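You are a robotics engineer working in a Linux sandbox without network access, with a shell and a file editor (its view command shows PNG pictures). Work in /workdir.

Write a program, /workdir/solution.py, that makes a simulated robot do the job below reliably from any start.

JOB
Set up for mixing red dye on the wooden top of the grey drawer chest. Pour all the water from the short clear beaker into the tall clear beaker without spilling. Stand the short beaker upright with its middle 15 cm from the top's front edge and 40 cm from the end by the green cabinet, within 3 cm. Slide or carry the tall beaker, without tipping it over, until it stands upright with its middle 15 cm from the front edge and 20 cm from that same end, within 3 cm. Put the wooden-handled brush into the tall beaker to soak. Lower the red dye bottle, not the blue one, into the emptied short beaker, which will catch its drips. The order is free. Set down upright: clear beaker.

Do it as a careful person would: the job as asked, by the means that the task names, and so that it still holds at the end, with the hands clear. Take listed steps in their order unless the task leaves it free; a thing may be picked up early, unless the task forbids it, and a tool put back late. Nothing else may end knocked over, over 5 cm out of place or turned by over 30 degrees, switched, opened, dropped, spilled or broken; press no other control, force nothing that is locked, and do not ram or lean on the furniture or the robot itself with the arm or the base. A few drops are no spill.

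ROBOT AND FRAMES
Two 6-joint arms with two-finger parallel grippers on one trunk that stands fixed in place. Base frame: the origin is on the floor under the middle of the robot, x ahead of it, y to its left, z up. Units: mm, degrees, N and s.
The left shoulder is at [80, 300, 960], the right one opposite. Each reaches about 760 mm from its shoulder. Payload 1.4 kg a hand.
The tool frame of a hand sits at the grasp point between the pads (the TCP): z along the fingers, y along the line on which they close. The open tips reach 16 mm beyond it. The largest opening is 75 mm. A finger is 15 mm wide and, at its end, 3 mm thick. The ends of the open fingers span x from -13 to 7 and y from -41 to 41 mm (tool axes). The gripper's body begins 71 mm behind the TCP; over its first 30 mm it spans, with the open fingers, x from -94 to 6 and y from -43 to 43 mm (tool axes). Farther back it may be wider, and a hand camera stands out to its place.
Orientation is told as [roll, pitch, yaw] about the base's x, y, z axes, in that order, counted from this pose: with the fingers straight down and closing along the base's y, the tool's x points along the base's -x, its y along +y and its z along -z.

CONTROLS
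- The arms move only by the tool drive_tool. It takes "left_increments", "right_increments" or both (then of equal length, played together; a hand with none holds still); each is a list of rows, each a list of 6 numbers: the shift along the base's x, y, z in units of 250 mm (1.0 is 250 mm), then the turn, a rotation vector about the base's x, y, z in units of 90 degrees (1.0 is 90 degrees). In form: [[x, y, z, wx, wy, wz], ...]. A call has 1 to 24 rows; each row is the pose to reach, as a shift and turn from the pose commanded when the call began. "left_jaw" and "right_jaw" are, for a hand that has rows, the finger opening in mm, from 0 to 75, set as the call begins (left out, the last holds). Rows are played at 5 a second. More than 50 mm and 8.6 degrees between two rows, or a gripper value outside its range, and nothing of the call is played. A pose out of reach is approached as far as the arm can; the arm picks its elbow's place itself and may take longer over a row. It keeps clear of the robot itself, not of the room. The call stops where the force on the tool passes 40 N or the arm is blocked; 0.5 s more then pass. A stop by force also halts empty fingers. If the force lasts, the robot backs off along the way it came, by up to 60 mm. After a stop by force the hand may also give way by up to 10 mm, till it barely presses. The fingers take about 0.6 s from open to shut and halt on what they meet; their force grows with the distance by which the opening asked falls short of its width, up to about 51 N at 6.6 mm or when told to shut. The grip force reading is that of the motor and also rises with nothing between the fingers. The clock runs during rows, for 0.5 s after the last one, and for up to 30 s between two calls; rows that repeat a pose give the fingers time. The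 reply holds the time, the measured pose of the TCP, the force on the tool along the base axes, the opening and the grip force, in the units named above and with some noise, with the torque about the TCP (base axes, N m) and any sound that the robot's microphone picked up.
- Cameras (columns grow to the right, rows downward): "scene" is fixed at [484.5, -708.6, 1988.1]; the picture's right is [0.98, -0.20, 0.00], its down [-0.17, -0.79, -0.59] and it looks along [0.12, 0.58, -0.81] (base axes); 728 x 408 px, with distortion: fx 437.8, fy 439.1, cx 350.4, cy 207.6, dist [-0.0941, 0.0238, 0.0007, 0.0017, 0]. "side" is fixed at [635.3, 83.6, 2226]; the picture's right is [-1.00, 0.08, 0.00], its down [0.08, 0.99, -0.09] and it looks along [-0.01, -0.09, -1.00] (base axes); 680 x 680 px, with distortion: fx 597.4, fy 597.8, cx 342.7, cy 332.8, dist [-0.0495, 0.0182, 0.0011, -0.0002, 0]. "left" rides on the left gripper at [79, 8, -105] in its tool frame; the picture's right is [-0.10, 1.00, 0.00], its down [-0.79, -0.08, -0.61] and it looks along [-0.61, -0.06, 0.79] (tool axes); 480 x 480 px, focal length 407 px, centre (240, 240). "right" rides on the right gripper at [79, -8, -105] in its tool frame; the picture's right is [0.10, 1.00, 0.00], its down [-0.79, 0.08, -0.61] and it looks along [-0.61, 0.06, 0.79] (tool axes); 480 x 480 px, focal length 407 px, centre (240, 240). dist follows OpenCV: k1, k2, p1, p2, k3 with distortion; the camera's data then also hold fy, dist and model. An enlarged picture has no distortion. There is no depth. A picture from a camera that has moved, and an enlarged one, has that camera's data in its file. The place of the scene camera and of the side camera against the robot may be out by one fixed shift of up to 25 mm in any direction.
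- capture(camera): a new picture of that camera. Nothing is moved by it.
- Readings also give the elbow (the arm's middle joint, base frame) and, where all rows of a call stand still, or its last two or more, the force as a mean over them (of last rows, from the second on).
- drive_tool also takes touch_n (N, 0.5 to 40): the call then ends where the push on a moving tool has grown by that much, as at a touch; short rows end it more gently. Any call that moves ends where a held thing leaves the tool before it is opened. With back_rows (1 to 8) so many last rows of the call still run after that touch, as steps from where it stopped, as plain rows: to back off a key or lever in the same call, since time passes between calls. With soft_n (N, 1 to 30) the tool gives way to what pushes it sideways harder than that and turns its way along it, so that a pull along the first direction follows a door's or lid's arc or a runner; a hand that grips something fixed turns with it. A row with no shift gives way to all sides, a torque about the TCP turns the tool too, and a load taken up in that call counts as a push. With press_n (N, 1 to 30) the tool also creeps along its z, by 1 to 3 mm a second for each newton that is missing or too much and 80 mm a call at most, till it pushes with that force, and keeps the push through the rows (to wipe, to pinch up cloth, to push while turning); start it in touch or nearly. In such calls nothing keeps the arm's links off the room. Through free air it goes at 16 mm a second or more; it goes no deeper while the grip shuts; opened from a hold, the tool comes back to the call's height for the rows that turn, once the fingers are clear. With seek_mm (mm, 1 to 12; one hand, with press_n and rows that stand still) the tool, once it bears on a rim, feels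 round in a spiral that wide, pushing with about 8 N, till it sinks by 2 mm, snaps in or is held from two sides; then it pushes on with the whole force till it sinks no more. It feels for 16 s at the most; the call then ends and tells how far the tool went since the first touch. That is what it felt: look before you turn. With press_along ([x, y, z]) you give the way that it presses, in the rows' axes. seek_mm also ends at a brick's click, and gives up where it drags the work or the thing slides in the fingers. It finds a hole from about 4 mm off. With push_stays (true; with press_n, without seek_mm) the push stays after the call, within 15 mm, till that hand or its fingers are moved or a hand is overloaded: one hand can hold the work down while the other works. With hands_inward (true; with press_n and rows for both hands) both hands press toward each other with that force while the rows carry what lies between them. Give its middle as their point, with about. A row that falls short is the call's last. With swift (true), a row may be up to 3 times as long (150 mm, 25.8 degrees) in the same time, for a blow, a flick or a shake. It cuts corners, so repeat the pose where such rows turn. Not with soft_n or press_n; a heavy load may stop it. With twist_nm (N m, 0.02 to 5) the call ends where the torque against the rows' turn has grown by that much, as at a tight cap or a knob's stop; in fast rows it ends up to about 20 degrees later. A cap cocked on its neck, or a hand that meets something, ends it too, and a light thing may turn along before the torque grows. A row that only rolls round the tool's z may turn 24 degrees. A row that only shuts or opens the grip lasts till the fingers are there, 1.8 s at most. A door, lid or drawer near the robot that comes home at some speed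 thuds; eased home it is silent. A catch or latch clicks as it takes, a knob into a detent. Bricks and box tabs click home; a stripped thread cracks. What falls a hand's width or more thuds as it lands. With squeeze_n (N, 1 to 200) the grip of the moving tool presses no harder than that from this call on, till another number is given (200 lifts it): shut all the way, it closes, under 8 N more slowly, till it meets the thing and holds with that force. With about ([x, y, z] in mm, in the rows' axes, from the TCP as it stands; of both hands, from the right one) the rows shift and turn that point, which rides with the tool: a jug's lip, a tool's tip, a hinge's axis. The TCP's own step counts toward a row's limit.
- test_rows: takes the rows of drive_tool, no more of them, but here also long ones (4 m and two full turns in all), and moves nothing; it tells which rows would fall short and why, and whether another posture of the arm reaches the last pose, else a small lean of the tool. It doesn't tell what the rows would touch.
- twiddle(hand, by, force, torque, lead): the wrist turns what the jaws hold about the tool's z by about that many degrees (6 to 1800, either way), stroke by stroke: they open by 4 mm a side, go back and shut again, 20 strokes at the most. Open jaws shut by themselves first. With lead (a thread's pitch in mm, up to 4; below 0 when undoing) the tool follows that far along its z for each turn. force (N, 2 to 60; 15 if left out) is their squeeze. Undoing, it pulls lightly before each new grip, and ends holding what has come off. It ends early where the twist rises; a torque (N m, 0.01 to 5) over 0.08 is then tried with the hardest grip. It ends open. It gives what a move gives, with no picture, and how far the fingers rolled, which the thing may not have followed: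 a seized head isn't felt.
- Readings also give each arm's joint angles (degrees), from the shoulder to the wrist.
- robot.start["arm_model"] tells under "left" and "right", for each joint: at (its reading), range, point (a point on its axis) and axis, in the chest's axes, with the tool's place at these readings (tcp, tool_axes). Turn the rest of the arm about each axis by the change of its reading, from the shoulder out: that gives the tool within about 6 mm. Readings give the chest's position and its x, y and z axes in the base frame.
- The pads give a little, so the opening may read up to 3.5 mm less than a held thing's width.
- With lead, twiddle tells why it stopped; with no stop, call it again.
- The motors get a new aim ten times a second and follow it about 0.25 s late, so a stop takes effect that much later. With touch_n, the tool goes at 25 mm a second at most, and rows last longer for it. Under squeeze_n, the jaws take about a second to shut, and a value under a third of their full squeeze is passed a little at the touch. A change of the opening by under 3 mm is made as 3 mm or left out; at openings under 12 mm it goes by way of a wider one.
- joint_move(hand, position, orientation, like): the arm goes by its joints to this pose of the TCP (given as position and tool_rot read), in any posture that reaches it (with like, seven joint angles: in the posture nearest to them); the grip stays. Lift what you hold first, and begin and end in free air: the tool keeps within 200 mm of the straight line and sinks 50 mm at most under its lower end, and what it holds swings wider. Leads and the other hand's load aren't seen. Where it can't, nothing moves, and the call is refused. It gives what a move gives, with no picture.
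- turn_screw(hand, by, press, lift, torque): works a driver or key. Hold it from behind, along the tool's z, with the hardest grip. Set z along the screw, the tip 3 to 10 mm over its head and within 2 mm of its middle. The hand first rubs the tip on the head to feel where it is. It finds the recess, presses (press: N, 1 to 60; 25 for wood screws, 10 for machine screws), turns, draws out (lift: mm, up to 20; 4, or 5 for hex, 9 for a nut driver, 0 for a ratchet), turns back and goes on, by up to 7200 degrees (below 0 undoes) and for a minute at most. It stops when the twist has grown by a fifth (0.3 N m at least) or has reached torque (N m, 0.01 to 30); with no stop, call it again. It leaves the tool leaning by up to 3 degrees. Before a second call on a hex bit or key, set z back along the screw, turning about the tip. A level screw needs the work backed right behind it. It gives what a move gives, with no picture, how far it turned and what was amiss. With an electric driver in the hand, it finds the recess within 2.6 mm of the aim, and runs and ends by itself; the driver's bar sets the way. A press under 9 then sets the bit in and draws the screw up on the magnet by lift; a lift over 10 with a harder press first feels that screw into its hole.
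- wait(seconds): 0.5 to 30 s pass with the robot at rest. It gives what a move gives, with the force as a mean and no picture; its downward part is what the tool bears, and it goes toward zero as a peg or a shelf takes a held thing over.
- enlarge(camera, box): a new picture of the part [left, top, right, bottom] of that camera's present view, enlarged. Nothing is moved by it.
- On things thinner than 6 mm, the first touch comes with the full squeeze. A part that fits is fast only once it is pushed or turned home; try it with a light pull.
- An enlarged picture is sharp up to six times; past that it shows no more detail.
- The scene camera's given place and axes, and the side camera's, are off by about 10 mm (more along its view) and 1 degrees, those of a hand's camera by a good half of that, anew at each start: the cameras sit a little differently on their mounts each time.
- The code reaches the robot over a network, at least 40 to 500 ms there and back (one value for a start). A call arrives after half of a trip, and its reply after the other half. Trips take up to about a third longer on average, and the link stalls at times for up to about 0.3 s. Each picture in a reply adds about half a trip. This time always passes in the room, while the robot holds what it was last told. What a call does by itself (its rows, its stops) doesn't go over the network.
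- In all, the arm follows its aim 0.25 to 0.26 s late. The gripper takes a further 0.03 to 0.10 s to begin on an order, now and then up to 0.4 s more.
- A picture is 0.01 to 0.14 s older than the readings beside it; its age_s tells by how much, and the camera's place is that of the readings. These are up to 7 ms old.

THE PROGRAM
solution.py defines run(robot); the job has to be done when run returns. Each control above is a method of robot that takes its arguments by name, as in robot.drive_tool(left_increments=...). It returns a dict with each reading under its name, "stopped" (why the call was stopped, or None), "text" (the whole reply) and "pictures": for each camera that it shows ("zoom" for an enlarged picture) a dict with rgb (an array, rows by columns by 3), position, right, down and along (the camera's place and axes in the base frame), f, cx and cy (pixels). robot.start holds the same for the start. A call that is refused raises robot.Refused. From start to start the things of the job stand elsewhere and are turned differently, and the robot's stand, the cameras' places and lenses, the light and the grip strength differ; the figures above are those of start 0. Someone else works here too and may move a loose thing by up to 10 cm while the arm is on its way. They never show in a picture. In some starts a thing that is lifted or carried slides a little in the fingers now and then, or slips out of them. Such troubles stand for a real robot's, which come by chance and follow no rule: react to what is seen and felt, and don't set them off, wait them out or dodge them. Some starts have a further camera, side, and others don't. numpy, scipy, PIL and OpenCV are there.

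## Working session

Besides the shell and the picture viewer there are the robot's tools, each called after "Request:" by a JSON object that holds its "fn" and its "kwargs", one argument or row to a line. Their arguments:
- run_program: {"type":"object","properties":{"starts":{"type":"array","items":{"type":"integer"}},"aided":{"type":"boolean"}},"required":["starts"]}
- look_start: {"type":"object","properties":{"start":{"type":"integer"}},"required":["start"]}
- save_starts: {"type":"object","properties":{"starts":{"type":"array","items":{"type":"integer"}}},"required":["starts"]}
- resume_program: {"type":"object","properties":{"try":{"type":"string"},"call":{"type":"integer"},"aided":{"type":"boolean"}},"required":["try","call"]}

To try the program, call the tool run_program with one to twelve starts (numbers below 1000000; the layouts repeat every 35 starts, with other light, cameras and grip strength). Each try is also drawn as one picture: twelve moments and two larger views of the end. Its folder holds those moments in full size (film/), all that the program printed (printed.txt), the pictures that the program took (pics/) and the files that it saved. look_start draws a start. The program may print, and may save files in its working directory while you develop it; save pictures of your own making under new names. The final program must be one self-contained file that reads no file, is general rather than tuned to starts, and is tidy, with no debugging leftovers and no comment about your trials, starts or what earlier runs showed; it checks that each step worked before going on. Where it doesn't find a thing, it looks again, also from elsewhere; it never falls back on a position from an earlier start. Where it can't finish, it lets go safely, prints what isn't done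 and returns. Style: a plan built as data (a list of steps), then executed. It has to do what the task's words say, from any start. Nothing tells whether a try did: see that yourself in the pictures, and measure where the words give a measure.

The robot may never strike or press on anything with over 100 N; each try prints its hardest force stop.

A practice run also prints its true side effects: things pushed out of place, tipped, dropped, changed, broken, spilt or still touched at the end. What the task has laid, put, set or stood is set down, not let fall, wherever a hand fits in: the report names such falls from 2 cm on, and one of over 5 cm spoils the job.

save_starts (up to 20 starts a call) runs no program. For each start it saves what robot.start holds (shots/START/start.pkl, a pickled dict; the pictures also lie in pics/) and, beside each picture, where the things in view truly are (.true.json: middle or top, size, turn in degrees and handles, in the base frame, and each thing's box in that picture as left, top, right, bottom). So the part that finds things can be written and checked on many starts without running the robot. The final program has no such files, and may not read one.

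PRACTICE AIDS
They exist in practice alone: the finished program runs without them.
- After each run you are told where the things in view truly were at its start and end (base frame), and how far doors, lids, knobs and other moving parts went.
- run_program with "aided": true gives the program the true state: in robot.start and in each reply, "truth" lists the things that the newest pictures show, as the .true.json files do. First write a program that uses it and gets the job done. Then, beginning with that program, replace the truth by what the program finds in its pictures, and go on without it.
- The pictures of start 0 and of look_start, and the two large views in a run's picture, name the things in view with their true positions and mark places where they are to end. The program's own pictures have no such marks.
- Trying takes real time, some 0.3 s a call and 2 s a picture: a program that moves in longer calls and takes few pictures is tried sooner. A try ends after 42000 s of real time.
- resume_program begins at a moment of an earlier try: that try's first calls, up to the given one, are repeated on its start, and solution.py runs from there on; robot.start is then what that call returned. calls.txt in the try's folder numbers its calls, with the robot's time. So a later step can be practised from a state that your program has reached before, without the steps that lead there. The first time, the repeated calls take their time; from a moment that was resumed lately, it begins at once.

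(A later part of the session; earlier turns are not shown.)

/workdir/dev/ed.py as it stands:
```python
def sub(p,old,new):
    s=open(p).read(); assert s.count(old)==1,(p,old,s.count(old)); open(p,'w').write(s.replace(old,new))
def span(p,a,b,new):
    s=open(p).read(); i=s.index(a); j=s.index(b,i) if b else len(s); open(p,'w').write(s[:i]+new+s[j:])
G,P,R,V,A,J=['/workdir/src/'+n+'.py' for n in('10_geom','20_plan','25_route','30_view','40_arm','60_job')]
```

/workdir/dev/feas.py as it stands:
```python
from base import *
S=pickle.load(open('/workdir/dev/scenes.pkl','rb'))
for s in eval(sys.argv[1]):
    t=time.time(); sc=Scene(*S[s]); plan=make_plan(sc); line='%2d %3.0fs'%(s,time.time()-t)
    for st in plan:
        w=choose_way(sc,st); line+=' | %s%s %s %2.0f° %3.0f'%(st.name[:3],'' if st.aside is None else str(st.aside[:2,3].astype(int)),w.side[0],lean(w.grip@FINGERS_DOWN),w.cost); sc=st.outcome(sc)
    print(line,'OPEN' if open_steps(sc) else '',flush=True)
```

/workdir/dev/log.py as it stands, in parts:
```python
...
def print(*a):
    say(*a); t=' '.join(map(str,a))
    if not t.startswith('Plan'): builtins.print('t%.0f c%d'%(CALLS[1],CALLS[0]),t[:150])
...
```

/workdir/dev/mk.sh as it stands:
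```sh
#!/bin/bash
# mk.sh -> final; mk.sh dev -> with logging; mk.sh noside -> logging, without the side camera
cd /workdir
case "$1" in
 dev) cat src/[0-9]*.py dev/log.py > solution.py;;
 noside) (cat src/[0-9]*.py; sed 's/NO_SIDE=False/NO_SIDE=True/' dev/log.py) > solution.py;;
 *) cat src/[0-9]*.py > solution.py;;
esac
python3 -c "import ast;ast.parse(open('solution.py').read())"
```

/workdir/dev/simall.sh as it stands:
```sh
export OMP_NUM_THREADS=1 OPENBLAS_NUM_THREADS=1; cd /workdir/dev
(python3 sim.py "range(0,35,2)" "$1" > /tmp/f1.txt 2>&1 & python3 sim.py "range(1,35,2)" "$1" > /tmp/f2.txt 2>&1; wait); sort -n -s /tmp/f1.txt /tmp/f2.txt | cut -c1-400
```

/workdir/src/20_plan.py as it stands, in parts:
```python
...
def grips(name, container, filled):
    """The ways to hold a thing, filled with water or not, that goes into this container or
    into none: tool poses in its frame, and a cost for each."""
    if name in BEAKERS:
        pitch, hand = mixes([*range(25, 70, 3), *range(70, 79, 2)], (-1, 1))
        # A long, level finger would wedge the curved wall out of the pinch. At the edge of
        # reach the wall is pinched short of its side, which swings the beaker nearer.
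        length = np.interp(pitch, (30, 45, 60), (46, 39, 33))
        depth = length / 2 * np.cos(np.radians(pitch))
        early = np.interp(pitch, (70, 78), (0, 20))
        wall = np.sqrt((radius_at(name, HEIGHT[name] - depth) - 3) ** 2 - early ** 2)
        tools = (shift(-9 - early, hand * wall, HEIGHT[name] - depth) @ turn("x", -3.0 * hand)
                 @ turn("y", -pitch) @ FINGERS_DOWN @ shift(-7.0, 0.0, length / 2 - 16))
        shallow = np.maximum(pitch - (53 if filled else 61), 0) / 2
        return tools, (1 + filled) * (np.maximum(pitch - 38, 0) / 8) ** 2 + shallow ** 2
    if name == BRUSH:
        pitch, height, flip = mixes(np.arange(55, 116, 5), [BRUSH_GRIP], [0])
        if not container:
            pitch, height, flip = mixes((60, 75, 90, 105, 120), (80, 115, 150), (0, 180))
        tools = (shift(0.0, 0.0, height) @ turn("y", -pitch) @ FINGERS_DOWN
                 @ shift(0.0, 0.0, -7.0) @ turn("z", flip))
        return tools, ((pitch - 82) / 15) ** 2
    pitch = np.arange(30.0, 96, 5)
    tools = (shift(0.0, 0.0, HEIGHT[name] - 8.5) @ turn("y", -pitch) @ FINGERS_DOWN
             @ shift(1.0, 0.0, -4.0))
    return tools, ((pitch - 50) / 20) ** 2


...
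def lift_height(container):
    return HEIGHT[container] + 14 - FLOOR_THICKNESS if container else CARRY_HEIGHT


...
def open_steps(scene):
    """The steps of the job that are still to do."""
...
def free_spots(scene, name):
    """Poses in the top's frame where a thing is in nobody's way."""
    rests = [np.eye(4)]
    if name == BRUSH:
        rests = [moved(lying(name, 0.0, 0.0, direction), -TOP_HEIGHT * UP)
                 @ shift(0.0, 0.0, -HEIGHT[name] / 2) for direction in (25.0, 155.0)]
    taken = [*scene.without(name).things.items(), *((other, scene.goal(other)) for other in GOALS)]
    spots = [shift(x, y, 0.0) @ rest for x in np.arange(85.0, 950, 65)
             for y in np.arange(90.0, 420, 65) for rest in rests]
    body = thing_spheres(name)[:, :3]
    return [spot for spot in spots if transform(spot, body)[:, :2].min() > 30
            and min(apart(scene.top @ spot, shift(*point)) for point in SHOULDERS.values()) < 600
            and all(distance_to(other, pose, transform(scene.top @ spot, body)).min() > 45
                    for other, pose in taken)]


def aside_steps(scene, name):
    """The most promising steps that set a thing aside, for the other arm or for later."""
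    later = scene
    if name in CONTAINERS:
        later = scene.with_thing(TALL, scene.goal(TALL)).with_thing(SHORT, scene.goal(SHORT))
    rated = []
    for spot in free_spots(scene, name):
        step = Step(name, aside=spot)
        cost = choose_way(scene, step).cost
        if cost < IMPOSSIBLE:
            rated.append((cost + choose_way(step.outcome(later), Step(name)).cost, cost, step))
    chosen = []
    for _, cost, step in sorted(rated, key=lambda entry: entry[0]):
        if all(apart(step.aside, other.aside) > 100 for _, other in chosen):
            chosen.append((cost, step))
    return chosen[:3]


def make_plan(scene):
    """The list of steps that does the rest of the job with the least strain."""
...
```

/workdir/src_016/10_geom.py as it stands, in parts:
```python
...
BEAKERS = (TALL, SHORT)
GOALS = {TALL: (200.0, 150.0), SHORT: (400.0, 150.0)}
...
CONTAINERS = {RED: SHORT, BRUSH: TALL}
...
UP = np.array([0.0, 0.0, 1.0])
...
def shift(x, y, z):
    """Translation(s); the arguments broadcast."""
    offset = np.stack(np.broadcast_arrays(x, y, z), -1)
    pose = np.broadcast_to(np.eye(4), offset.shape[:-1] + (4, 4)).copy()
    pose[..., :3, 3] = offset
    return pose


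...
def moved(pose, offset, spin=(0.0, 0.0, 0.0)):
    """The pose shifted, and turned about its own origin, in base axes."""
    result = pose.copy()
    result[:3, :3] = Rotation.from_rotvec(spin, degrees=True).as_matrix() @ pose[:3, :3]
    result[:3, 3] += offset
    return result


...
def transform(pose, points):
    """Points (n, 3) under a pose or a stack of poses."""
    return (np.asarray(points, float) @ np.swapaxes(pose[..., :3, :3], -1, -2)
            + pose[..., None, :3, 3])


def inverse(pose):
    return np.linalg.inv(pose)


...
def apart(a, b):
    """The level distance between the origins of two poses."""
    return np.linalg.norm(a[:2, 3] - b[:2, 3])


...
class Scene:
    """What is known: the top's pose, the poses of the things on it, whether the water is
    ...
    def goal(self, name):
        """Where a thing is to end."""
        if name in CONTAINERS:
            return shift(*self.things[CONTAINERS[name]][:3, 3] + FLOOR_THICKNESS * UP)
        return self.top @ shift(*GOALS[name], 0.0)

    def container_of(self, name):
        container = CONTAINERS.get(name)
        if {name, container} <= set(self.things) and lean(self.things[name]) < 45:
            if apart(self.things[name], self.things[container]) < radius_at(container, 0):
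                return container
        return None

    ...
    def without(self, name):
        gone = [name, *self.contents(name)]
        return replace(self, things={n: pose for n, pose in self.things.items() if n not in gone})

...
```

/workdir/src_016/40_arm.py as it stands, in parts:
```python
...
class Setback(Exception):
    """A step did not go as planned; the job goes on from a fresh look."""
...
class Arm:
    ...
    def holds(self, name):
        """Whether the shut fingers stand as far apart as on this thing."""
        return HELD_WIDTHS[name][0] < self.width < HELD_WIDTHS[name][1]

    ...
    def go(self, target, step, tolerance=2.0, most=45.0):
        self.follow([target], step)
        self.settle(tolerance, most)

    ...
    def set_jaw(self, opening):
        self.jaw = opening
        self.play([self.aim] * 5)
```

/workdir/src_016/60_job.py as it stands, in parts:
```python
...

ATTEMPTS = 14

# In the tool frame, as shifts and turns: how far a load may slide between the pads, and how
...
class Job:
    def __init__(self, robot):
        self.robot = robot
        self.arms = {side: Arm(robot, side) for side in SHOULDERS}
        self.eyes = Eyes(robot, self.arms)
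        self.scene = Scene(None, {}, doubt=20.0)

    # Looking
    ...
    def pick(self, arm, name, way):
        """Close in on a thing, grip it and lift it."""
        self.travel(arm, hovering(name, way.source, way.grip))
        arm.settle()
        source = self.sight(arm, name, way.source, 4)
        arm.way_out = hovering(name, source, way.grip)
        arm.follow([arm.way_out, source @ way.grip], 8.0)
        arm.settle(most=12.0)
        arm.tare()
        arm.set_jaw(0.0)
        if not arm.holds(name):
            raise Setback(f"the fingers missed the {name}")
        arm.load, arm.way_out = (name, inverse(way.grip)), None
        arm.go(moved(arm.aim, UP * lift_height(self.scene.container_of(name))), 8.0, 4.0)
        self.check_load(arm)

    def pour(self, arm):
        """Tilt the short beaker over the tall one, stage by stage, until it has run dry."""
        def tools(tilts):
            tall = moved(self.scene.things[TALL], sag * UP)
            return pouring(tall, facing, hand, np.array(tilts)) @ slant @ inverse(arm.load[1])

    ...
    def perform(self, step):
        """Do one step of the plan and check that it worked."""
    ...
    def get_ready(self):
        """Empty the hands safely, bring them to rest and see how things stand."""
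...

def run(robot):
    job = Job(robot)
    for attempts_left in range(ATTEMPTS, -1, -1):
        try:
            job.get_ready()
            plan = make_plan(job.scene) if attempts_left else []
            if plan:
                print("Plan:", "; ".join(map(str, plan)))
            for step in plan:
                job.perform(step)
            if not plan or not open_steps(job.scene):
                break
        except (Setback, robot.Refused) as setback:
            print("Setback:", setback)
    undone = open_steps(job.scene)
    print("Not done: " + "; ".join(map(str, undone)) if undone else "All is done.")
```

View /workdir/runs/017_start20/film.png

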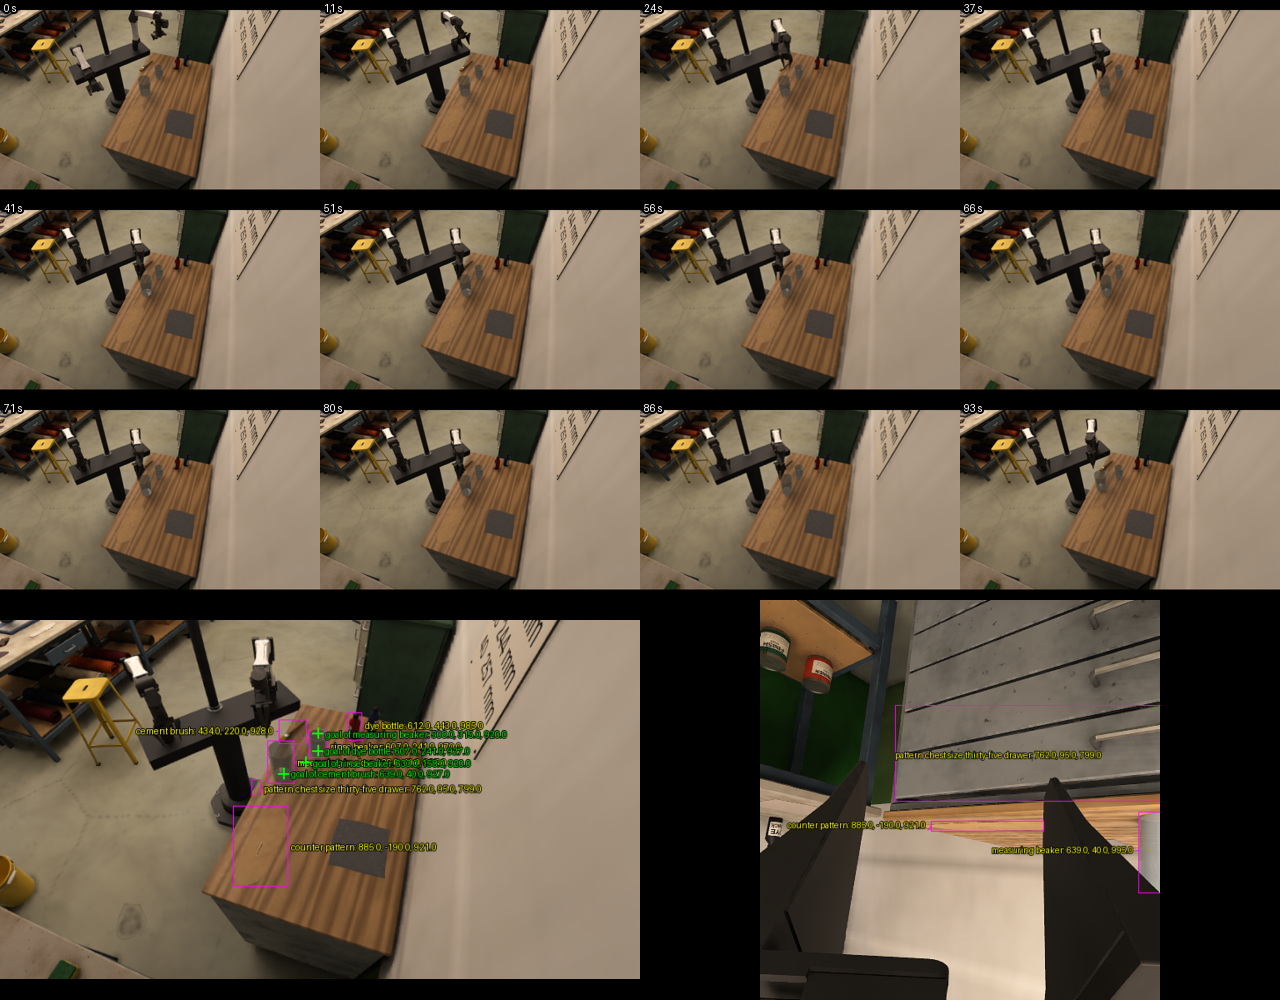

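```bash
cd /workdir/dev; python3 - <<'E'
from ed import *
sub(P,"depth = length / 2 * np.cos(np.radians(pitch))","depth = length / 2 * np.cos(np.radians(pitch)) + np.interp(pitch, (46, 64), (0, 4))")
sub(P,'''    taken = [*scene.without(name).things.items(), *((other, scene.goal(other)) for other in GOALS)]
    spots = [shift(x, y, 0.0) @ rest for x in np.arange(85.0, 950, 65)
             for y in np.arange(90.0, 420, 65) for rest in rests]
''','''    taken = list(scene.without(name).things.items())
    if name in CONTAINERS:
        taken += [(other, scene.goal(other)) for other in GOALS]
    spacing = 45 if name in BEAKERS else 65
    spots = [shift(x, y, 0.0) @ rest for x in np.arange(85.0, 950, spacing)
             for y in np.arange(90.0, 420, spacing) for rest in rests]
''')
sub(P,"transform(scene.top @ spot, body)).min() > 45","transform(scene.top @ spot, body)).min() > 35")
sub(P,"return chosen[:3]","return chosen[:5 if name in BEAKERS else 3]")
E
export OMP_NUM_THREADS=1 OPENBLAS_NUM_THREADS=1; (python3 feas.py "range(0,35,2)" > /tmp/f1.txt & python3 feas.py "range(1,35,2)" > /tmp/f2.txt; wait); sort -n /tmp/f1.txt /tmp/f2.txt
```

```text
 0  16s | tal[445 135] r 61°  20 | tal l 34°  12 | sho l 46°  17 | red l 60°  12 | bru l 90°  13 
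 1   6s | tal[490  90] r 70°  50 | tal l 43°  13 | sho l 55°  23 | red l 65°  13 | bru l 85°  14 
 2  15s | tal[490  90] r 49°  14 | tal l 37°  12 | sho l 46°  16 | red l 50°  15 | bru l 85°  15 
 3  29s | bru[389  50] r 90°  12 | tal r 58°  19 | sho r 55°  31 | red l 75°  14 | bru r 85°  13 
 4   0s | tal l 61°  22 | sho l 46°  18 | red l 55°  13 | bru l 95°  14 
 5  22s | bru[519  50] r 120°  18 | tal[355  90] r 49°  14 | tal l 43°  13 | sho l 55°  27 | red l 75°  14 | bru r 95°  16 
 6   0s | tal l 58°  19 | sho l 46°  20 | bru l 95°  14 | red l 70°  15 
 7  18s | tal[220  90] r 64°  36 | tal l 43°  13 | sho l 58°  31 | red l 70°  20 | bru l 110°  35 
 8  25s | tal[580  90] r 55°  17 | red[85 90] l 55°  12 | tal l 43°  13 | sho l 49°  19 | red l 60°  13 | bru l 100°  17 
 9  18s | bru[389  50] l 105°  17 | tal l 72°  73 | sho l 43°  16 | red l 60°  12 | bru l 105°  21 
10  31s | tal[535  90] r 46°  13 | sho l 52°  22 | red l 85°  20 | tal l 40°  17 | bru l 90°  15 
11  16s | tal[535  90] r 49°  14 | tal l 40°  12 | sho l 46°  16 | red l 80°  18 | bru l 90°  18 
12   9s | tal[445  90] r 67°  44 | tal l 43°  13 | sho l 55°  28 | red l 65°  13 | bru l 85°  12 
13  12s | red[85 90] l 50°  12 | tal l 58°  18 | sho l 49°  18 | red l 60°  12 | bru l 95°  21 
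14   0s | tal l 55°  17 | sho l 46°  18 | red l 60°  13 | bru l 80°  15 
15   0s | tal l 40°  12 | sho l 46°  16 | bru l 80°  12 | red l 75°  14 
16  29s | red[85 90] l 50°  12 | tal[490  90] r 43°  12 | tal l 40°  12 | sho l 46°  16 | red l 60°  13 | bru l 95°  19 
17  22s | bru[755  50] l 75°  13 | tal l 67°  36 | sho l 49°  18 | red l 55°  12 | bru l 75°  14 
18  14s | tal[400  90] r 55°  17 | tal l 40°  12 | sho l 55°  24 | red l 65°  13 | bru r 105°  20 
19  12s | bru[755  50] r 90°  13 | tal r 49°  16 | sho r 55°  26 | red r 70°  13 | bru r 90°  13 
20   4s | tal l 74°  76 | sho l 49°  20 | red l 75°  14 | bru l 75°  18 
21   0s | tal r 58°  19 | sho r 46°  18 | red r 70°  13 | bru r 90°  13 
22  27s | tal[265  90] r 46°  14 | sho r 52°  20 | tal l 40°  18 | red l 75°  15 | bru r 90°  22 
23  21s | tal[625  90] r 46°  13 | red[85 90] l 55°  12 | tal l 58°  18 | sho l 49°  19 | red l 65°  13 | bru l 95°  19 
24  18s | tal[490  90] r 46°  14 | tal l 40°  12 | sho l 49°  17 | red l 65°  13 | bru l 85°  14 
25  16s | tal r 55°  18 | sho r 58°  39 | red l 70°  13 | bru l 70°  21 
26  24s | tal[670  90] r 55°  17 | tal l 46°  13 | sho l 55°  23 | red l 60°  12 | bru l 110°  31 
27  27s | tal[265  90] r 52°  19 | sho[535 135] r 40°  17 | sho l 55°  24 | red l 70°  16 | tal l 40°  18 | bru l 75°  13 
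28  16s | tal[400  90] r 46°  14 | tal l 37°  12 | sho l 46°  16 | red l 60°  12 | bru r 105°  22 
29  25s | sho[445 135] r 49°  21 | tal r 61°  27 | sho l 49°  20 | red l 70°  15 | bru r 105°  29 
30  28s | tal[535  90] r 46°  14 | sho l 52°  25 | red l 60°  13 | tal l 43°  18 | bru l 100°  18 
31  13s | tal l 67°  37 | sho l 49°  18 | red l 60°  13 | bru l 85°  13 
32   9s | tal l 61°  21 | sho l 49°  20 | red l 80°  20 | bru l 100°  17 
33  11s | tal[535  90] r 43°  13 | sho l 52°  23 | red l 60°  13 | tal l 43°  18 | bru l 80°  12 
34  11s | tal[490  90] r 58°  19 | tal l 43°  12 | sho l 46°  18 | red l 60°  13 | bru l 85°  20 
```

```bash
cd /workdir/dev; python3 - <<'E'
from ed import *
sub(J,'''        arm.set_jaw(0.0)
        if not arm.holds(name):
            raise Setback(f"the fingers missed the {name}")
        arm.load, arm.way_out = (name, inverse(way.grip)), None
        arm.go(moved(arm.aim, UP * lift_height(self.scene.container_of(name))), 8.0, 4.0)
''','''        arm.set_jaw(0.0)
        for _ in range(2):
            if name in BEAKERS and arm.width < FIRM_PINCH:
                arm.set_jaw(24.0)
                arm.go(moved(arm.aim, -4 * UP), 8.0, most=8.0)
                arm.set_jaw(0.0)
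        if not arm.holds(name):
            raise Setback(f"the fingers missed the {name}")
        lifted = moved(arm.aim, UP * lift_height(self.scene.container_of(name)))
        arm.load, arm.way_out, arm.lead = (name, inverse(way.grip)), None, np.zeros(6)
        arm.go(lifted, 8.0, 4.0)
''')
sub(J,'''ATTEMPTS = 14
''','''ATTEMPTS, SETBACKS_IN_A_ROW = 14, 5

# The deeper the fingers reach over a beaker's curved wall, the farther it holds them apart.
FIRM_PINCH = 4.2
''')
sub(J,'''        self.scene = Scene(None, {}, doubt=20.0)
''','''        self.scene = Scene(None, {}, doubt=20.0)
''')
span(J,"def run(robot):",None,'''def run(robot):
    job, setbacks = Job(robot), 0
    for attempt in range(ATTEMPTS + 1):
        giving_up = attempt == ATTEMPTS or setbacks == SETBACKS_IN_A_ROW
        try:
            job.get_ready()
            plan = [] if giving_up else make_plan(job.scene)
            if plan:
                print("Plan:", "; ".join(map(str, plan)))
            for step in plan:
                job.perform(step)
                setbacks = 0
            if not plan or not open_steps(job.scene):
                break
        except (Setback, robot.Refused) as setback:
            print("Setback:", setback)
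            setbacks += 1
            if giving_up:
                break
    undone = open_steps(job.scene)
    print("Not done: " + "; ".join(map(str, undone)) if undone else "All is done.")
''')
E
./mk.sh dev; ./simall.sh "[0]"
```

```text
bash: ./simall.sh: Permission denied
```

```bash
cd /workdir/dev; (bash simall.sh "[0,1]" > /tmp/simall.txt 2>&1 &); sleep 200; cat /tmp/f1.txt /tmp/f2.txt | cut -c1-300
```

```text
 0/0  27s t260 T~r61 Tl37 Sl46 Rl60 Bl90 [All is done.]
 2/0  26s t261 T~r52 [moved] Tl40 Sl49 Rl50 Bl85 [All is done.]
 4/0  15s t224 Tl61 Sl49 Rl55 [moved] Bl85 [All is done.]
 6/0   7s t223 Tl58 Sl49 Bl95 Rl70 [All is done.]
 8/0  45s t307 T~r55 R~l55 Tl43 Sl49 Rl60 [moved] Bl80 [All is done.]
10/0  61s t283 T~r46 [moved] Sl55 Rl85 Tl40 Bl90 [All is done.]
 1/0  16s t278 T~r70 [moved] Tl52 Sl58 Rl65 Bl80 [All is done.]
 3/0  42s t281 B~r90 Tr61 Sr55 Rl75 [moved] Br100 [All is done.]
 5/0  34s t312 B~r120 T~r49 Tl43 Sl58 Rl80 Br100 [All is done.]
 7/0  33s t270 T~r67 Tl43 Sl58 Rl70 [moved] Bl100 [All is done.]
 9/0  28s t271 B~l105 Tl72 Sl43 [moved] Rl75 Bl105 [All is done.]
11/0  43s t265 T~r49 Tl43 [moved] Sl55 Rl80 Bl90 [All is done.]
```

Request:
{"fn": "run_program", "kwargs": {
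  "starts": [73,77,80,82,86,89,90,92,95,96,99,101],
  "aided": true
}}

```text
start 73: the program ran to its end; ended at 366 s after 233 calls; force stops 0; side effects: none; picture: runs/018_start73/film.png
truly, at the start (base frame, mm): rinse beaker middle [625.0, -251.0, 970.0], turned 170.0 degrees; measuring beaker middle [647.0, -465.0, 995.0], turned 174.0 degrees; pattern chest top top [647.0, -222.0, 920.0], turned -85.0 degrees; cement brush middle [389.0, -278.0, 928.0], turned -119.0 degrees; dye bottle middle [660.0, 67.0, 985.0], turned 37.0 degrees; counter pattern middle [533.0, -643.0, 921.0], turned -85.0 degrees; pattern chest size thirty-five drawer middle [539.0, -231.0, 799.0], slid to 0.0 (shut 0.0, open 437.0)
truly, at the end (base frame, mm): rinse beaker middle [477.0, -106.0, 970.0], turned -174.0 degrees; measuring beaker middle [453.0, 91.0, 995.0], turned -138.0 degrees; pattern chest top top [647.0, -222.0, 920.0], turned -85.0 degrees; cement brush middle [437.0, 75.0, 1017.0], turned 43.0 degrees; dye bottle middle [478.0, -107.0, 989.0], turned 37.0 degrees; pattern chest size thirty-five drawer middle [539.0, -231.0, 799.0], slid to 0.0 (shut 0.0, open 437.0); pattern chest size thirty-six drawer middle [539.0, -231.0, 692.0], slid to 0.0 (shut 0.0, open 437.0); counter pattern middle [533.0, -643.0, 921.0], turned -85.0 degrees
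truly, parts that move: pattern chest size thirty-five drawer slides from 0 (shut) to 437 (open) mm: 0 at the start, 0 to 0 on the way, 0 at the end; pattern chest size thirty-six drawer slides from 0 (shut) to 437 (open) mm: 0 at the start, 0 to 0 on the way, 0 at the end; pattern chest size thirty-seven drawer slides from 0 (shut) to 437 (open) mm: 0 at the start, 0 to 0 on the way, 0 at the end
t366 c233 All is done.
t366 c233 END {'short': [399.0, 162.0], 'tall ': [200.0, 154.0], 'blue ': [200.0, 432.0], 'red b': [401.0, 163.0], 'brush': [200.0, 154.0]} [233, 365.5]

start 77: the program ran to its end; ended at 391 s after 217 calls; force stops 0; side effects: none; picture: runs/018_start77/film.png
truly, at the start (base frame, mm): rinse beaker middle [649.0, 42.0, 970.0], turned -47.0 degrees; measuring beaker middle [677.0, -147.0, 995.0], turned 179.0 degrees; pattern chest top top [739.0, -86.0, 920.0], turned -84.0 degrees; cement brush middle [466.0, 10.0, 928.0], turned 96.0 degrees; dye bottle middle [693.0, 151.0, 985.0], turned -47.0 degrees; counter pattern middle [632.0, -454.0, 921.0], turned -84.0 degrees; pattern chest size thirty-five drawer middle [632.0, -98.0, 799.0], slid to 0.0 (shut 0.0, open 437.0); pattern chest size thirty-six drawer middle [632.0, -98.0, 692.0], slid to 0.0 (shut 0.0, open 437.0); quarter pattern middle [718.0, -385.0, 780.0], turned -87.0 degrees
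truly, at the end (base frame, mm): rinse beaker middle [574.0, 11.0, 970.0], turned -41.0 degrees; measuring beaker middle [536.0, 222.0, 995.0], turned -146.0 degrees; pattern chest top top [739.0, -86.0, 920.0], turned -84.0 degrees; cement brush middle [466.0, 10.0, 928.0], turned 96.0 degrees; dye bottle middle [578.0, 11.0, 989.0], turned -77.0 degrees; counter pattern middle [632.0, -454.0, 921.0], turned -84.0 degrees
truly, parts that move: pattern chest size thirty-five drawer slides from 0 (shut) to 437 (open) mm: 0 at the start, 0 to 0 on the way, 0 at the end; pattern chest size thirty-six drawer slides from 0 (shut) to 437 (open) mm: 0 at the start, 0 to 0 on the way, 0 at the end; pattern chest size thirty-seven drawer slides from 0 (shut) to 437 (open) mm: 0 at the start, 0 to 0 on the way, 0 at the end
t328 c207 Setback: the red bottle did not end at its place
t328 c209 Setback: no way to set the short beaker aside
t328 c211 Setback: no way to set the short beaker aside
t328 c213 Setback: no way to set the short beaker aside
t328 c215 Setback: no way to set the short beaker aside
t328 c217 Not done: stand the short beaker at its place; put the red bottle into the short beaker; put the brush into the tall beaker
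t328 c217 END {'short': [415.0, 165.0], 'tall ': [201.0, 152.0], 'red b': [415.0, 173.0], 'blue ': [143.0, 430.0], 'brush': [310.0, 60.0]} [217, 328.1]

start 80: the program ran to its end; ended at 551 s after 289 calls; force stops 0; side effects: none; picture: runs/018_start80/film.png
truly, at the start (base frame, mm): rinse beaker middle [601.0, 75.0, 970.0], turned 139.0 degrees; measuring beaker middle [569.0, -115.0, 995.0], turned -178.0 degrees; pattern chest top top [651.0, -76.0, 920.0], turned -95.0 degrees; cement brush middle [382.0, 119.0, 928.0], turned 96.0 degrees; dye bottle middle [778.0, 179.0, 985.0], turned -91.0 degrees; counter pattern middle [474.0, -398.0, 921.0], turned -95.0 degrees
truly, at the end (base frame, mm): rinse beaker middle [498.0, 59.0, 970.0], turned 140.0 degrees; measuring beaker middle [521.0, 264.0, 995.0], turned -138.0 degrees; pattern chest top top [651.0, -76.0, 920.0], turned -95.0 degrees; cement brush middle [526.0, 258.0, 1018.0], turned 9.0 degrees; dye bottle middle [500.0, 54.0, 989.0], turned -115.0 degrees; counter pattern middle [474.0, -398.0, 921.0], turned -95.0 degrees; pattern chest size thirty-five drawer middle [543.0, -67.0, 799.0], slid to 0.0 (shut 0.0, open 437.0)
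truly, parts that move: pattern chest size thirty-five drawer slides from 0 (shut) to 437 (open) mm: 0 at the start, 0 to 0 on the way, 0 at the end; pattern chest size thirty-six drawer slides from 0 (shut) to 437 (open) mm: 0 at the start, 0 to 0 on the way, 0 at the end; pattern chest size thirty-seven drawer slides from 0 (shut) to 437 (open) mm: 0 at the start, 0 to 0 on the way, 0 at the end
t52 c22 Setback: the hand's camera does not see the tall beaker where it stood
t445 c235 Setback: stopped in row 8 (left hand): the held thing left the tool; the commanded pose is now the measured one
t550 c289 All is done.
t550 c289 END {'short': [408.0, 157.0], 'tall ': [201.0, 164.0], 'blue ': [126.0, 430.0], 'red b': [413.0, 160.0], 'brush': [201.0, 164.0]} [289, 550.2]

start 82: the program ran to its end; ended at 466 s after 254 calls; force stops 0; side effects: none; picture: runs/018_start82/film.png
truly, at the start (base frame, mm): rinse beaker middle [680.0, 199.0, 970.0], turned 21.0 degrees; measuring beaker middle [669.0, -29.0, 995.0], turned -82.0 degrees; pattern chest top top [715.0, -44.0, 920.0], turned -91.0 degrees; cement brush middle [423.0, 279.0, 928.0], turned 77.0 degrees; dye bottle middle [666.0, 418.0, 985.0], turned -86.0 degrees; counter pattern middle [565.0, -310.0, 921.0], turned -91.0 degrees; vamp pattern middle [657.0, 144.0, 780.0], turned -98.0 degrees; pattern chest size thirty-five drawer middle [608.0, -43.0, 799.0], slid to 0.0 (shut 0.0, open 437.0); pattern chest size thirty-six drawer middle [608.0, -43.0, 692.0], slid to 0.0 (shut 0.0, open 437.0)
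truly, at the end (base frame, mm): rinse beaker middle [556.0, 82.0, 970.0], turned 7.0 degrees; measuring beaker middle [550.0, 286.0, 995.0], turned -48.0 degrees; pattern chest top top [715.0, -44.0, 920.0], turned -91.0 degrees; cement brush middle [530.0, 286.0, 1016.0], turned -2.0 degrees; dye bottle middle [560.0, 80.0, 989.0], turned -103.0 degrees; counter pattern middle [565.0, -310.0, 921.0], turned -91.0 degrees
truly, parts that move: pattern chest size thirty-five drawer slides from 0 (shut) to 437 (open) mm: 0 at the start, 0 to 0 on the way, 0 at the end; pattern chest size thirty-six drawer slides from 0 (shut) to 437 (open) mm: 0 at the start, 0 to 0 on the way, 0 at the end
t464 c254 All is done.
t464 c254 END {'tall ': [200.0, 152.0], 'short': [404.0, 160.0], 'red b': [406.0, 165.0], 'blue ': [55.0, 431.0], 'brush': [200.0, 152.0]} [254, 464.5]

start 86: the program ran to its end; ended at 480 s after 221 calls; force stops 0; side effects: rinse beaker tipped; spilled 148 ml or g; something was spilt; picture: runs/018_start86/film.png
truly, at the start (base frame, mm): rinse beaker middle [568.0, 70.0, 970.0], turned 95.0 degrees; measuring beaker middle [544.0, -116.0, 995.0], turned 75.0 degrees; pattern chest top top [667.0, -61.0, 920.0], turned -85.0 degrees; cement brush middle [366.0, 148.0, 928.0], turned 106.0 degrees; dye bottle middle [475.0, 141.0, 985.0], turned -168.0 degrees; counter pattern middle [500.0, -378.0, 921.0], turned -85.0 degrees; pattern chest size thirty-five drawer middle [559.0, -71.0, 799.0], slid to 0.0 (shut 0.0, open 437.0); pattern chest size thirty-six drawer middle [559.0, -71.0, 692.0], slid to 0.0 (shut 0.0, open 437.0)
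truly, at the end (base frame, mm): rinse beaker middle [581.0, 156.0, 957.0], turned -180.0 degrees; measuring beaker middle [474.0, 248.0, 995.0], turned 104.0 degrees; pattern chest top top [667.0, -61.0, 920.0], turned -85.0 degrees; cement brush middle [366.0, 148.0, 928.0], turned 106.0 degrees; dye bottle middle [475.0, -414.0, 986.0], turned 125.0 degrees; counter pattern middle [501.0, -378.0, 920.0], turned -85.0 degrees; dye bottle middle [691.0, 383.0, 985.0], turned 95.0 degrees; pattern chest size thirty-five drawer middle [559.0, -71.0, 799.0], slid to 0.0 (shut 0.0, open 437.0)
truly, parts that move: pattern chest size thirty-five drawer slides from 0 (shut) to 437 (open) mm: 0 at the start, 0 to 0 on the way, 0 at the end; pattern chest size thirty-six drawer slides from 0 (shut) to 437 (open) mm: 0 at the start, 0 to 0 on the way, 0 at the end; pattern chest size thirty-seven drawer slides from 0 (shut) to 437 (open) mm: 0 at the start, 0 to 0 on the way, 0 at the end
t50 c22 Setback: stopped in row 7 (left hand): the held thing left the tool; the commanded pose is now the measured one
t93 c31 Setback: the tall beaker is no longer where it stood
t204 c92 Setback: stopped in row 6 (left hand): the held thing left the tool; the commanded pose is now the measured one
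t208 c96 Setback: a pose is out of the left arm's reach
t353 c180 Setback: the hand's camera does not see the short beaker where it stood
t383 c189 Setback: the hand's camera does not see the short beaker where it stood
t410 c198 Setback: the hand's camera does not see the short beaker where it stood
t441 c207 Setback: the hand's camera does not see the short beaker where it stood
t469 c216 Setback: the hand's camera does not see the short beaker where it stood
t480 c221 Not done: pour the water and stand the short beaker at its place; put the red bottle into the short beaker; put the brush into the tall beaker
t480 c221 END {'short': [323.0, 253.0], 'tall ': [204.0, 155.0], 'red b': [872.0, 97.0], 'blue ': [89.0, 383.0], 'brush': [201.0, 21.0]} [221, 479.7]

start 89: the program ran to its end; ended at 413 s after 257 calls; force stops 0; side effects: none; picture: runs/018_start89/film.png
truly, at the start (base frame, mm): rinse beaker middle [509.0, -544.0, 970.0], turned 34.0 degrees; measuring beaker middle [392.0, -699.0, 995.0], turned -52.0 degrees; pattern chest top top [497.0, -658.0, 920.0], turned -132.0 degrees; cement brush middle [456.0, -322.0, 928.0], turned -132.0 degrees; dye bottle middle [695.0, -522.0, 985.0], turned -115.0 degrees; pattern chest size thirty-five drawer middle [416.0, -586.0, 799.0], slid to 0.0 (shut 0.0, open 437.0); vamp pattern middle [577.0, -479.0, 780.0], turned -139.0 degrees; pattern chest size thirty-six drawer middle [416.0, -586.0, 692.0], slid to 0.0 (shut 0.0, open 437.0)
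truly, at the end (base frame, mm): rinse beaker middle [465.0, -453.0, 970.0], turned 39.0 degrees; measuring beaker middle [594.0, -300.0, 995.0], turned -10.0 degrees; pattern chest top top [497.0, -658.0, 920.0], turned -132.0 degrees; cement brush middle [620.0, -299.0, 1017.0], turned -177.0 degrees; dye bottle middle [468.0, -455.0, 989.0], turned -134.0 degrees; pattern chest size thirty-five drawer middle [416.0, -586.0, 799.0], slid to 0.0 (shut 0.0, open 437.0)
truly, parts that move: pattern chest size thirty-five drawer slides from 0 (shut) to 437 (open) mm: 0 at the start, 0 to 0 on the way, 0 at the end; pattern chest size thirty-six drawer slides from 0 (shut) to 437 (open) mm: 0 at the start, 0 to 0 on the way, 0 at the end
t413 c257 All is done.
t413 c257 END {'tall ': [198.0, 152.0], 'short': [399.0, 159.0], 'red b': [401.0, 161.0], 'blue ': [157.0, 430.0], 'brush': [198.0, 152.0]} [257, 413.0]

start 90: the program ran to its end; ended at 396 s after 224 calls; force stops 0; side effects: cement brush is still touched; picture: runs/018_start90/film.png
truly, at the start (base frame, mm): rinse beaker middle [607.0, 241.0, 970.0], turned 178.0 degrees; measuring beaker middle [706.0, 36.0, 995.0], turned 140.0 degrees; pattern chest top top [847.0, 163.0, 920.0], turned -51.0 degrees; cement brush middle [434.0, 220.0, 928.0], turned -71.0 degrees; dye bottle middle [612.0, 443.0, 985.0], turned -54.0 degrees; dye bottle middle [626.0, 549.0, 985.0], turned 129.0 degrees
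truly, at the end (base frame, mm): rinse beaker middle [635.0, 154.0, 970.0], turned 119.0 degrees; measuring beaker middle [522.0, 316.0, 995.0], turned -163.0 degrees; pattern chest top top [847.0, 163.0, 920.0], turned -51.0 degrees; cement brush middle [432.0, 215.0, 959.0], turned -71.0 degrees; dye bottle middle [640.0, 154.0, 989.0], turned -63.0 degrees; dye bottle middle [626.0, 549.0, 985.0], turned 129.0 degrees; pattern chest size thirty-five drawer middle [762.0, 95.0, 799.0], slid to 0.0 (shut 0.0, open 437.0)
truly, parts that move: pattern chest size thirty-five drawer slides from 0 (shut) to 437 (open) mm: 0 at the start, 0 to 0 on the way, 0 at the end; pattern chest size thirty-six drawer slides from 0 (shut) to 437 (open) mm: 0 at the start, 0 to 0 on the way, 0 at the end; pattern chest size thirty-seven drawer slides from 0 (shut) to 437 (open) mm: 0 at the start, 0 to 0 on the way, 0 at the end
t123 c71 Setback: stopped in row 8 (left hand): the held thing left the tool; the commanded pose is now the measured one
t374 c214 Setback: the short beaker is no longer where it stood
t374 c216 Setback: no way to set the brush down
t374 c218 Setback: no way to set the brush down
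t374 c220 Setback: no way to set the brush down
t374 c222 Setback: no way to set the brush down
t374 c224 Setback: no way to set the brush down
t374 c224 Not done: put the brush into the tall beaker
t374 c224 END {'short': [405.0, 150.0], 'tall ': [207.0, 161.0], 'red b': [411.0, 154.0], 'blue ': [91.0, 388.0], 'brush': [314.0, 8.0]} [224, 374.0]

start 92: the program ran to its end; ended at 426 s after 254 calls; force stops 0; side effects: none; picture: runs/018_start92/film.png
truly, at the start (base frame, mm): rinse beaker middle [632.0, -106.0, 970.0], turned -1.0 degrees; measuring beaker middle [603.0, -226.0, 995.0], turned -164.0 degrees; pattern chest top top [685.0, -227.0, 920.0], turned -85.0 degrees; cement brush middle [414.0, -161.0, 928.0], turned -96.0 degrees; dye bottle middle [644.0, 141.0, 985.0], turned -105.0 degrees; pattern chest size thirty-five drawer middle [577.0, -237.0, 799.0], slid to 0.0 (shut 0.0, open 437.0); pattern chest size thirty-six drawer middle [577.0, -237.0, 692.0], slid to 0.0 (shut 0.0, open 437.0); findings cabinet laces drawer middle [654.0, 688.0, 981.0], slid to 0.0 (shut 0.0, open 250.0); findings cabinet elastics drawer middle [654.0, 688.0, 781.0], slid to 0.0 (shut 0.0, open 250.0); pattern chest size thirty-seven drawer middle [577.0, -237.0, 585.0], slid to 0.0 (shut 0.0, open 437.0)
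truly, at the end (base frame, mm): rinse beaker middle [506.0, -116.0, 970.0], turned 14.0 degrees; measuring beaker middle [487.0, 86.0, 995.0], turned -132.0 degrees; pattern chest top top [685.0, -227.0, 920.0], turned -85.0 degrees; cement brush middle [471.0, 73.0, 1016.0], turned 39.0 degrees; dye bottle middle [508.0, -119.0, 989.0], turned -99.0 degrees; pattern chest size thirty-five drawer middle [577.0, -237.0, 799.0], slid to 0.0 (shut 0.0, open 437.0); counter pattern middle [571.0, -611.0, 921.0], turned -85.0 degrees
truly, parts that move: pattern chest size thirty-five drawer slides from 0 (shut) to 437 (open) mm: 0 at the start, 0 to 0 on the way, 0 at the end; pattern chest size thirty-six drawer slides from 0 (shut) to 437 (open) mm: 0 at the start, 0 to 0 on the way, 0 at the end; findings cabinet laces drawer slides from 0 (shut) to 250 (open) mm: 0 at the start, 0 to 0 on the way, 0 at the end; findings cabinet elastics drawer slides from 0 (shut) to 250 (open) mm: 0 at the start, 0 to 0 on the way, 0 at the end; pattern chest size thirty-seven drawer slides from 0 (shut) to 437 (open) mm: 0 at the start, 0 to 0 on the way, 0 at the end
t426 c254 All is done.
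t426 c254 END {'tall ': [199.0, 152.0], 'short': [404.0, 152.0], 'red b': [406.0, 155.0], 'blue ': [161.0, 431.0], 'brush': [199.0, 152.0]} [254, 425.5]

start 95: the program ran to its end; ended at 410 s after 220 calls; force stops 0; side effects: none; picture: runs/018_start95/film.png
truly, at the start (base frame, mm): rinse beaker middle [604.0, -61.0, 970.0], turned -14.0 degrees; measuring beaker middle [622.0, -221.0, 995.0], turned 91.0 degrees; pattern chest top top [642.0, -201.0, 920.0], turned -86.0 degrees; cement brush middle [368.0, 60.0, 928.0], turned -85.0 degrees; dye bottle middle [668.0, 199.0, 985.0], turned -81.0 degrees; counter pattern middle [513.0, -481.0, 921.0], turned -86.0 degrees; dye bottle middle [719.0, 275.0, 985.0], turned 94.0 degrees
truly, at the end (base frame, mm): rinse beaker middle [467.0, -86.0, 970.0], turned -24.0 degrees; measuring beaker middle [453.0, 119.0, 995.0], turned 125.0 degrees; pattern chest top top [642.0, -201.0, 920.0], turned -86.0 degrees; cement brush middle [457.0, 115.0, 1018.0], turned 152.0 degrees; dye bottle middle [469.0, -89.0, 989.0], turned -111.0 degrees; counter pattern middle [513.0, -481.0, 921.0], turned -86.0 degrees; pattern chest size thirty-five drawer middle [535.0, -209.0, 799.0], slid to 0.0 (shut 0.0, open 437.0); pattern chest size thirty-six drawer middle [535.0, -209.0, 692.0], slid to 0.0 (shut 0.0, open 437.0); dye bottle middle [719.0, 275.0, 985.0], turned 94.0 degrees
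truly, parts that move: pattern chest size thirty-five drawer slides from 0 (shut) to 437 (open) mm: 0 at the start, 0 to 0 on the way, 0 at the end; pattern chest size thirty-six drawer slides from 0 (shut) to 437 (open) mm: 0 at the start, 0 to 0 on the way, 0 at the end; pattern chest size thirty-seven drawer slides from 0 (shut) to 437 (open) mm: 0 at the start, 0 to 0 on the way, 0 at the end
t409 c220 All is done.
t409 c220 END {'short': [405.0, 155.0], 'tall ': [198.0, 155.0], 'blue ': [60.0, 434.0], 'red b': [411.0, 157.0], 'brush': [198.0, 155.0]} [220, 409.1]

start 96: the program ran to its end; ended at 619 s after 330 calls; force stops 0; side effects: none; picture: runs/018_start96/film.png
truly, at the start (base frame, mm): rinse beaker middle [662.0, 123.0, 970.0], turned 115.0 degrees; measuring beaker middle [619.0, -86.0, 995.0], turned 95.0 degrees; pattern chest top top [673.0, 31.0, 920.0], turned -95.0 degrees; cement brush middle [415.0, 33.0, 928.0], turned -155.0 degrees; dye bottle middle [674.0, 246.0, 985.0], turned 138.0 degrees; counter pattern middle [493.0, -360.0, 921.0], turned -95.0 degrees; pattern chest size thirty-five drawer middle [565.0, 39.0, 799.0], slid to 0.0 (shut 0.0, open 437.0)
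truly, at the end (base frame, mm): rinse beaker middle [521.0, 168.0, 970.0], turned 111.0 degrees; measuring beaker middle [530.0, 371.0, 995.0], turned 152.0 degrees; pattern chest top top [673.0, 31.0, 920.0], turned -95.0 degrees; cement brush middle [510.0, 369.0, 1016.0], turned 11.0 degrees; dye bottle middle [521.0, 165.0, 989.0], turned 128.0 degrees; counter pattern middle [493.0, -360.0, 921.0], turned -95.0 degrees; pattern chest size thirty-five drawer middle [565.0, 39.0, 799.0], slid to 0.0 (shut 0.0, open 437.0)
truly, parts that move: pattern chest size thirty-five drawer slides from 0 (shut) to 437 (open) mm: 0 at the start, 0 to 0 on the way, 0 at the end; pattern chest size thirty-six drawer slides from 0 (shut) to 437 (open) mm: 0 at the start, 0 to 0 on the way, 0 at the end; pattern chest size thirty-seven drawer slides from 0 (shut) to 437 (open) mm: 0 at the start, 0 to 0 on the way, 0 at the end
t56 c21 Setback: the hand's camera does not see the tall beaker where it stood
t317 c162 Setback: stopped in row 8 (left hand): the held thing left the tool; the commanded pose is now the measured one
t618 c330 All is done.
t618 c330 END {'short': [405.0, 160.0], 'tall ': [200.0, 152.0], 'red b': [407.0, 160.0], 'blue ': [194.0, 432.0], 'brush': [200.0, 152.0]} [330, 617.9]

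start 99: the program ran to its end; ended at 567 s after 319 calls; force stops 0; side effects: none; picture: runs/018_start99/film.png
truly, at the start (base frame, mm): rinse beaker middle [629.0, -130.0, 970.0], turned -91.0 degrees; measuring beaker middle [676.0, -282.0, 995.0], turned 93.0 degrees; pattern chest top top [692.0, -182.0, 920.0], turned -88.0 degrees; cement brush middle [426.0, -22.0, 928.0], turned -99.0 degrees; dye bottle middle [617.0, -16.0, 985.0], turned 86.0 degrees; pattern chest size thirty-five drawer middle [584.0, -186.0, 799.0], slid to 0.0 (shut 0.0, open 437.0); pattern chest size thirty-six drawer middle [584.0, -186.0, 692.0], slid to 0.0 (shut 0.0, open 437.0); counter pattern middle [556.0, -564.0, 921.0], turned -88.0 degrees; pattern chest size thirty-seven drawer middle [584.0, -186.0, 585.0], slid to 0.0 (shut 0.0, open 437.0)
truly, at the end (base frame, mm): rinse beaker middle [520.0, -60.0, 970.0], turned -35.0 degrees; measuring beaker middle [518.0, 142.0, 995.0], turned 144.0 degrees; pattern chest top top [692.0, -182.0, 920.0], turned -88.0 degrees; cement brush middle [528.0, 157.0, 1018.0], turned -68.0 degrees; dye bottle middle [520.0, -63.0, 989.0], turned 66.0 degrees; pattern chest size thirty-five drawer middle [584.0, -186.0, 799.0], slid to 0.0 (shut 0.0, open 437.0); counter pattern middle [556.0, -564.0, 921.0], turned -88.0 degrees
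truly, parts that move: pattern chest size thirty-five drawer slides from 0 (shut) to 437 (open) mm: 0 at the start, 0 to 0 on the way, 0 at the end; pattern chest size thirty-six drawer slides from 0 (shut) to 437 (open) mm: 0 at the start, 0 to 0 on the way, 0 at the end; pattern chest size thirty-seven drawer slides from 0 (shut) to 437 (open) mm: 0 at the start, 0 to 0 on the way, 0 at the end; findings cabinet laces drawer slides from 0 (shut) to 250 (open) mm: 0 at the start, 0 to 0 on the way, 0 at the end
t233 c125 Setback: a pose is out of the left arm's reach
t566 c319 All is done.
t566 c319 END {'short': [401.0, 153.0], 'tall ': [200.0, 156.0], 'red b': [404.0, 151.0], 'blue ': [166.0, 431.0], 'brush': [200.0, 156.0]} [319, 566.4]

start 101: the program ran to its end; ended at 208 s after 120 calls; force stops 0; side effects: spilled 87 ml or g; spilled 5 ml, which were soaked up; something was spilt; picture: runs/018_start101/film.png
truly, at the start (base frame, mm): rinse beaker middle [610.0, 267.0, 970.0], turned -164.0 degrees; measuring beaker middle [672.0, 49.0, 995.0], turned -10.0 degrees; pattern chest top top [672.0, -20.0, 920.0], turned -84.0 degrees; cement brush middle [366.0, 144.0, 928.0], turned 79.0 degrees; dye bottle middle [586.0, 431.0, 985.0], turned -66.0 degrees; counter pattern middle [548.0, -275.0, 921.0], turned -84.0 degrees; pattern chest size thirty-five drawer middle [565.0, -30.0, 799.0], slid to 0.0 (shut 0.0, open 437.0); pattern chest size thirty-six drawer middle [565.0, -30.0, 692.0], slid to 0.0 (shut 0.0, open 437.0)
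truly, at the end (base frame, mm): rinse beaker middle [891.0, 120.0, 970.0], turned 178.0 degrees; measuring beaker middle [474.0, 292.0, 995.0], turned 4.0 degrees; pattern chest top top [672.0, -20.0, 920.0], turned -84.0 degrees; cement brush middle [366.0, 144.0, 928.0], turned 79.0 degrees; dye bottle middle [586.0, 431.0, 985.0], turned -66.0 degrees; counter pattern middle [548.0, -275.0, 921.0], turned -84.0 degrees
truly, parts that move: pattern chest size thirty-five drawer slides from 0 (shut) to 437 (open) mm: 0 at the start, 0 to 0 on the way, 0 at the end; pattern chest size thirty-six drawer slides from 0 (shut) to 437 (open) mm: 0 at the start, 0 to 0 on the way, 0 at the end
t94 c52 Setback: the tall beaker did not end at its place
t196 c114 Setback: stopped in row 10 (left hand): the held thing left the tool; the commanded pose is now the measured one
t207 c120 Not done: pour the water and stand the short beaker at its place; put the red bottle into the short beaker; put the brush into the tall beaker
t207 c120 END {'short': [412.0, 551.0], 'tall ': [199.0, 153.0], 'blue ': [30.0, 430.0], 'red b': [72.0, 276.0], 'brush': [246.0, 58.0]} [120, 207.3]
```

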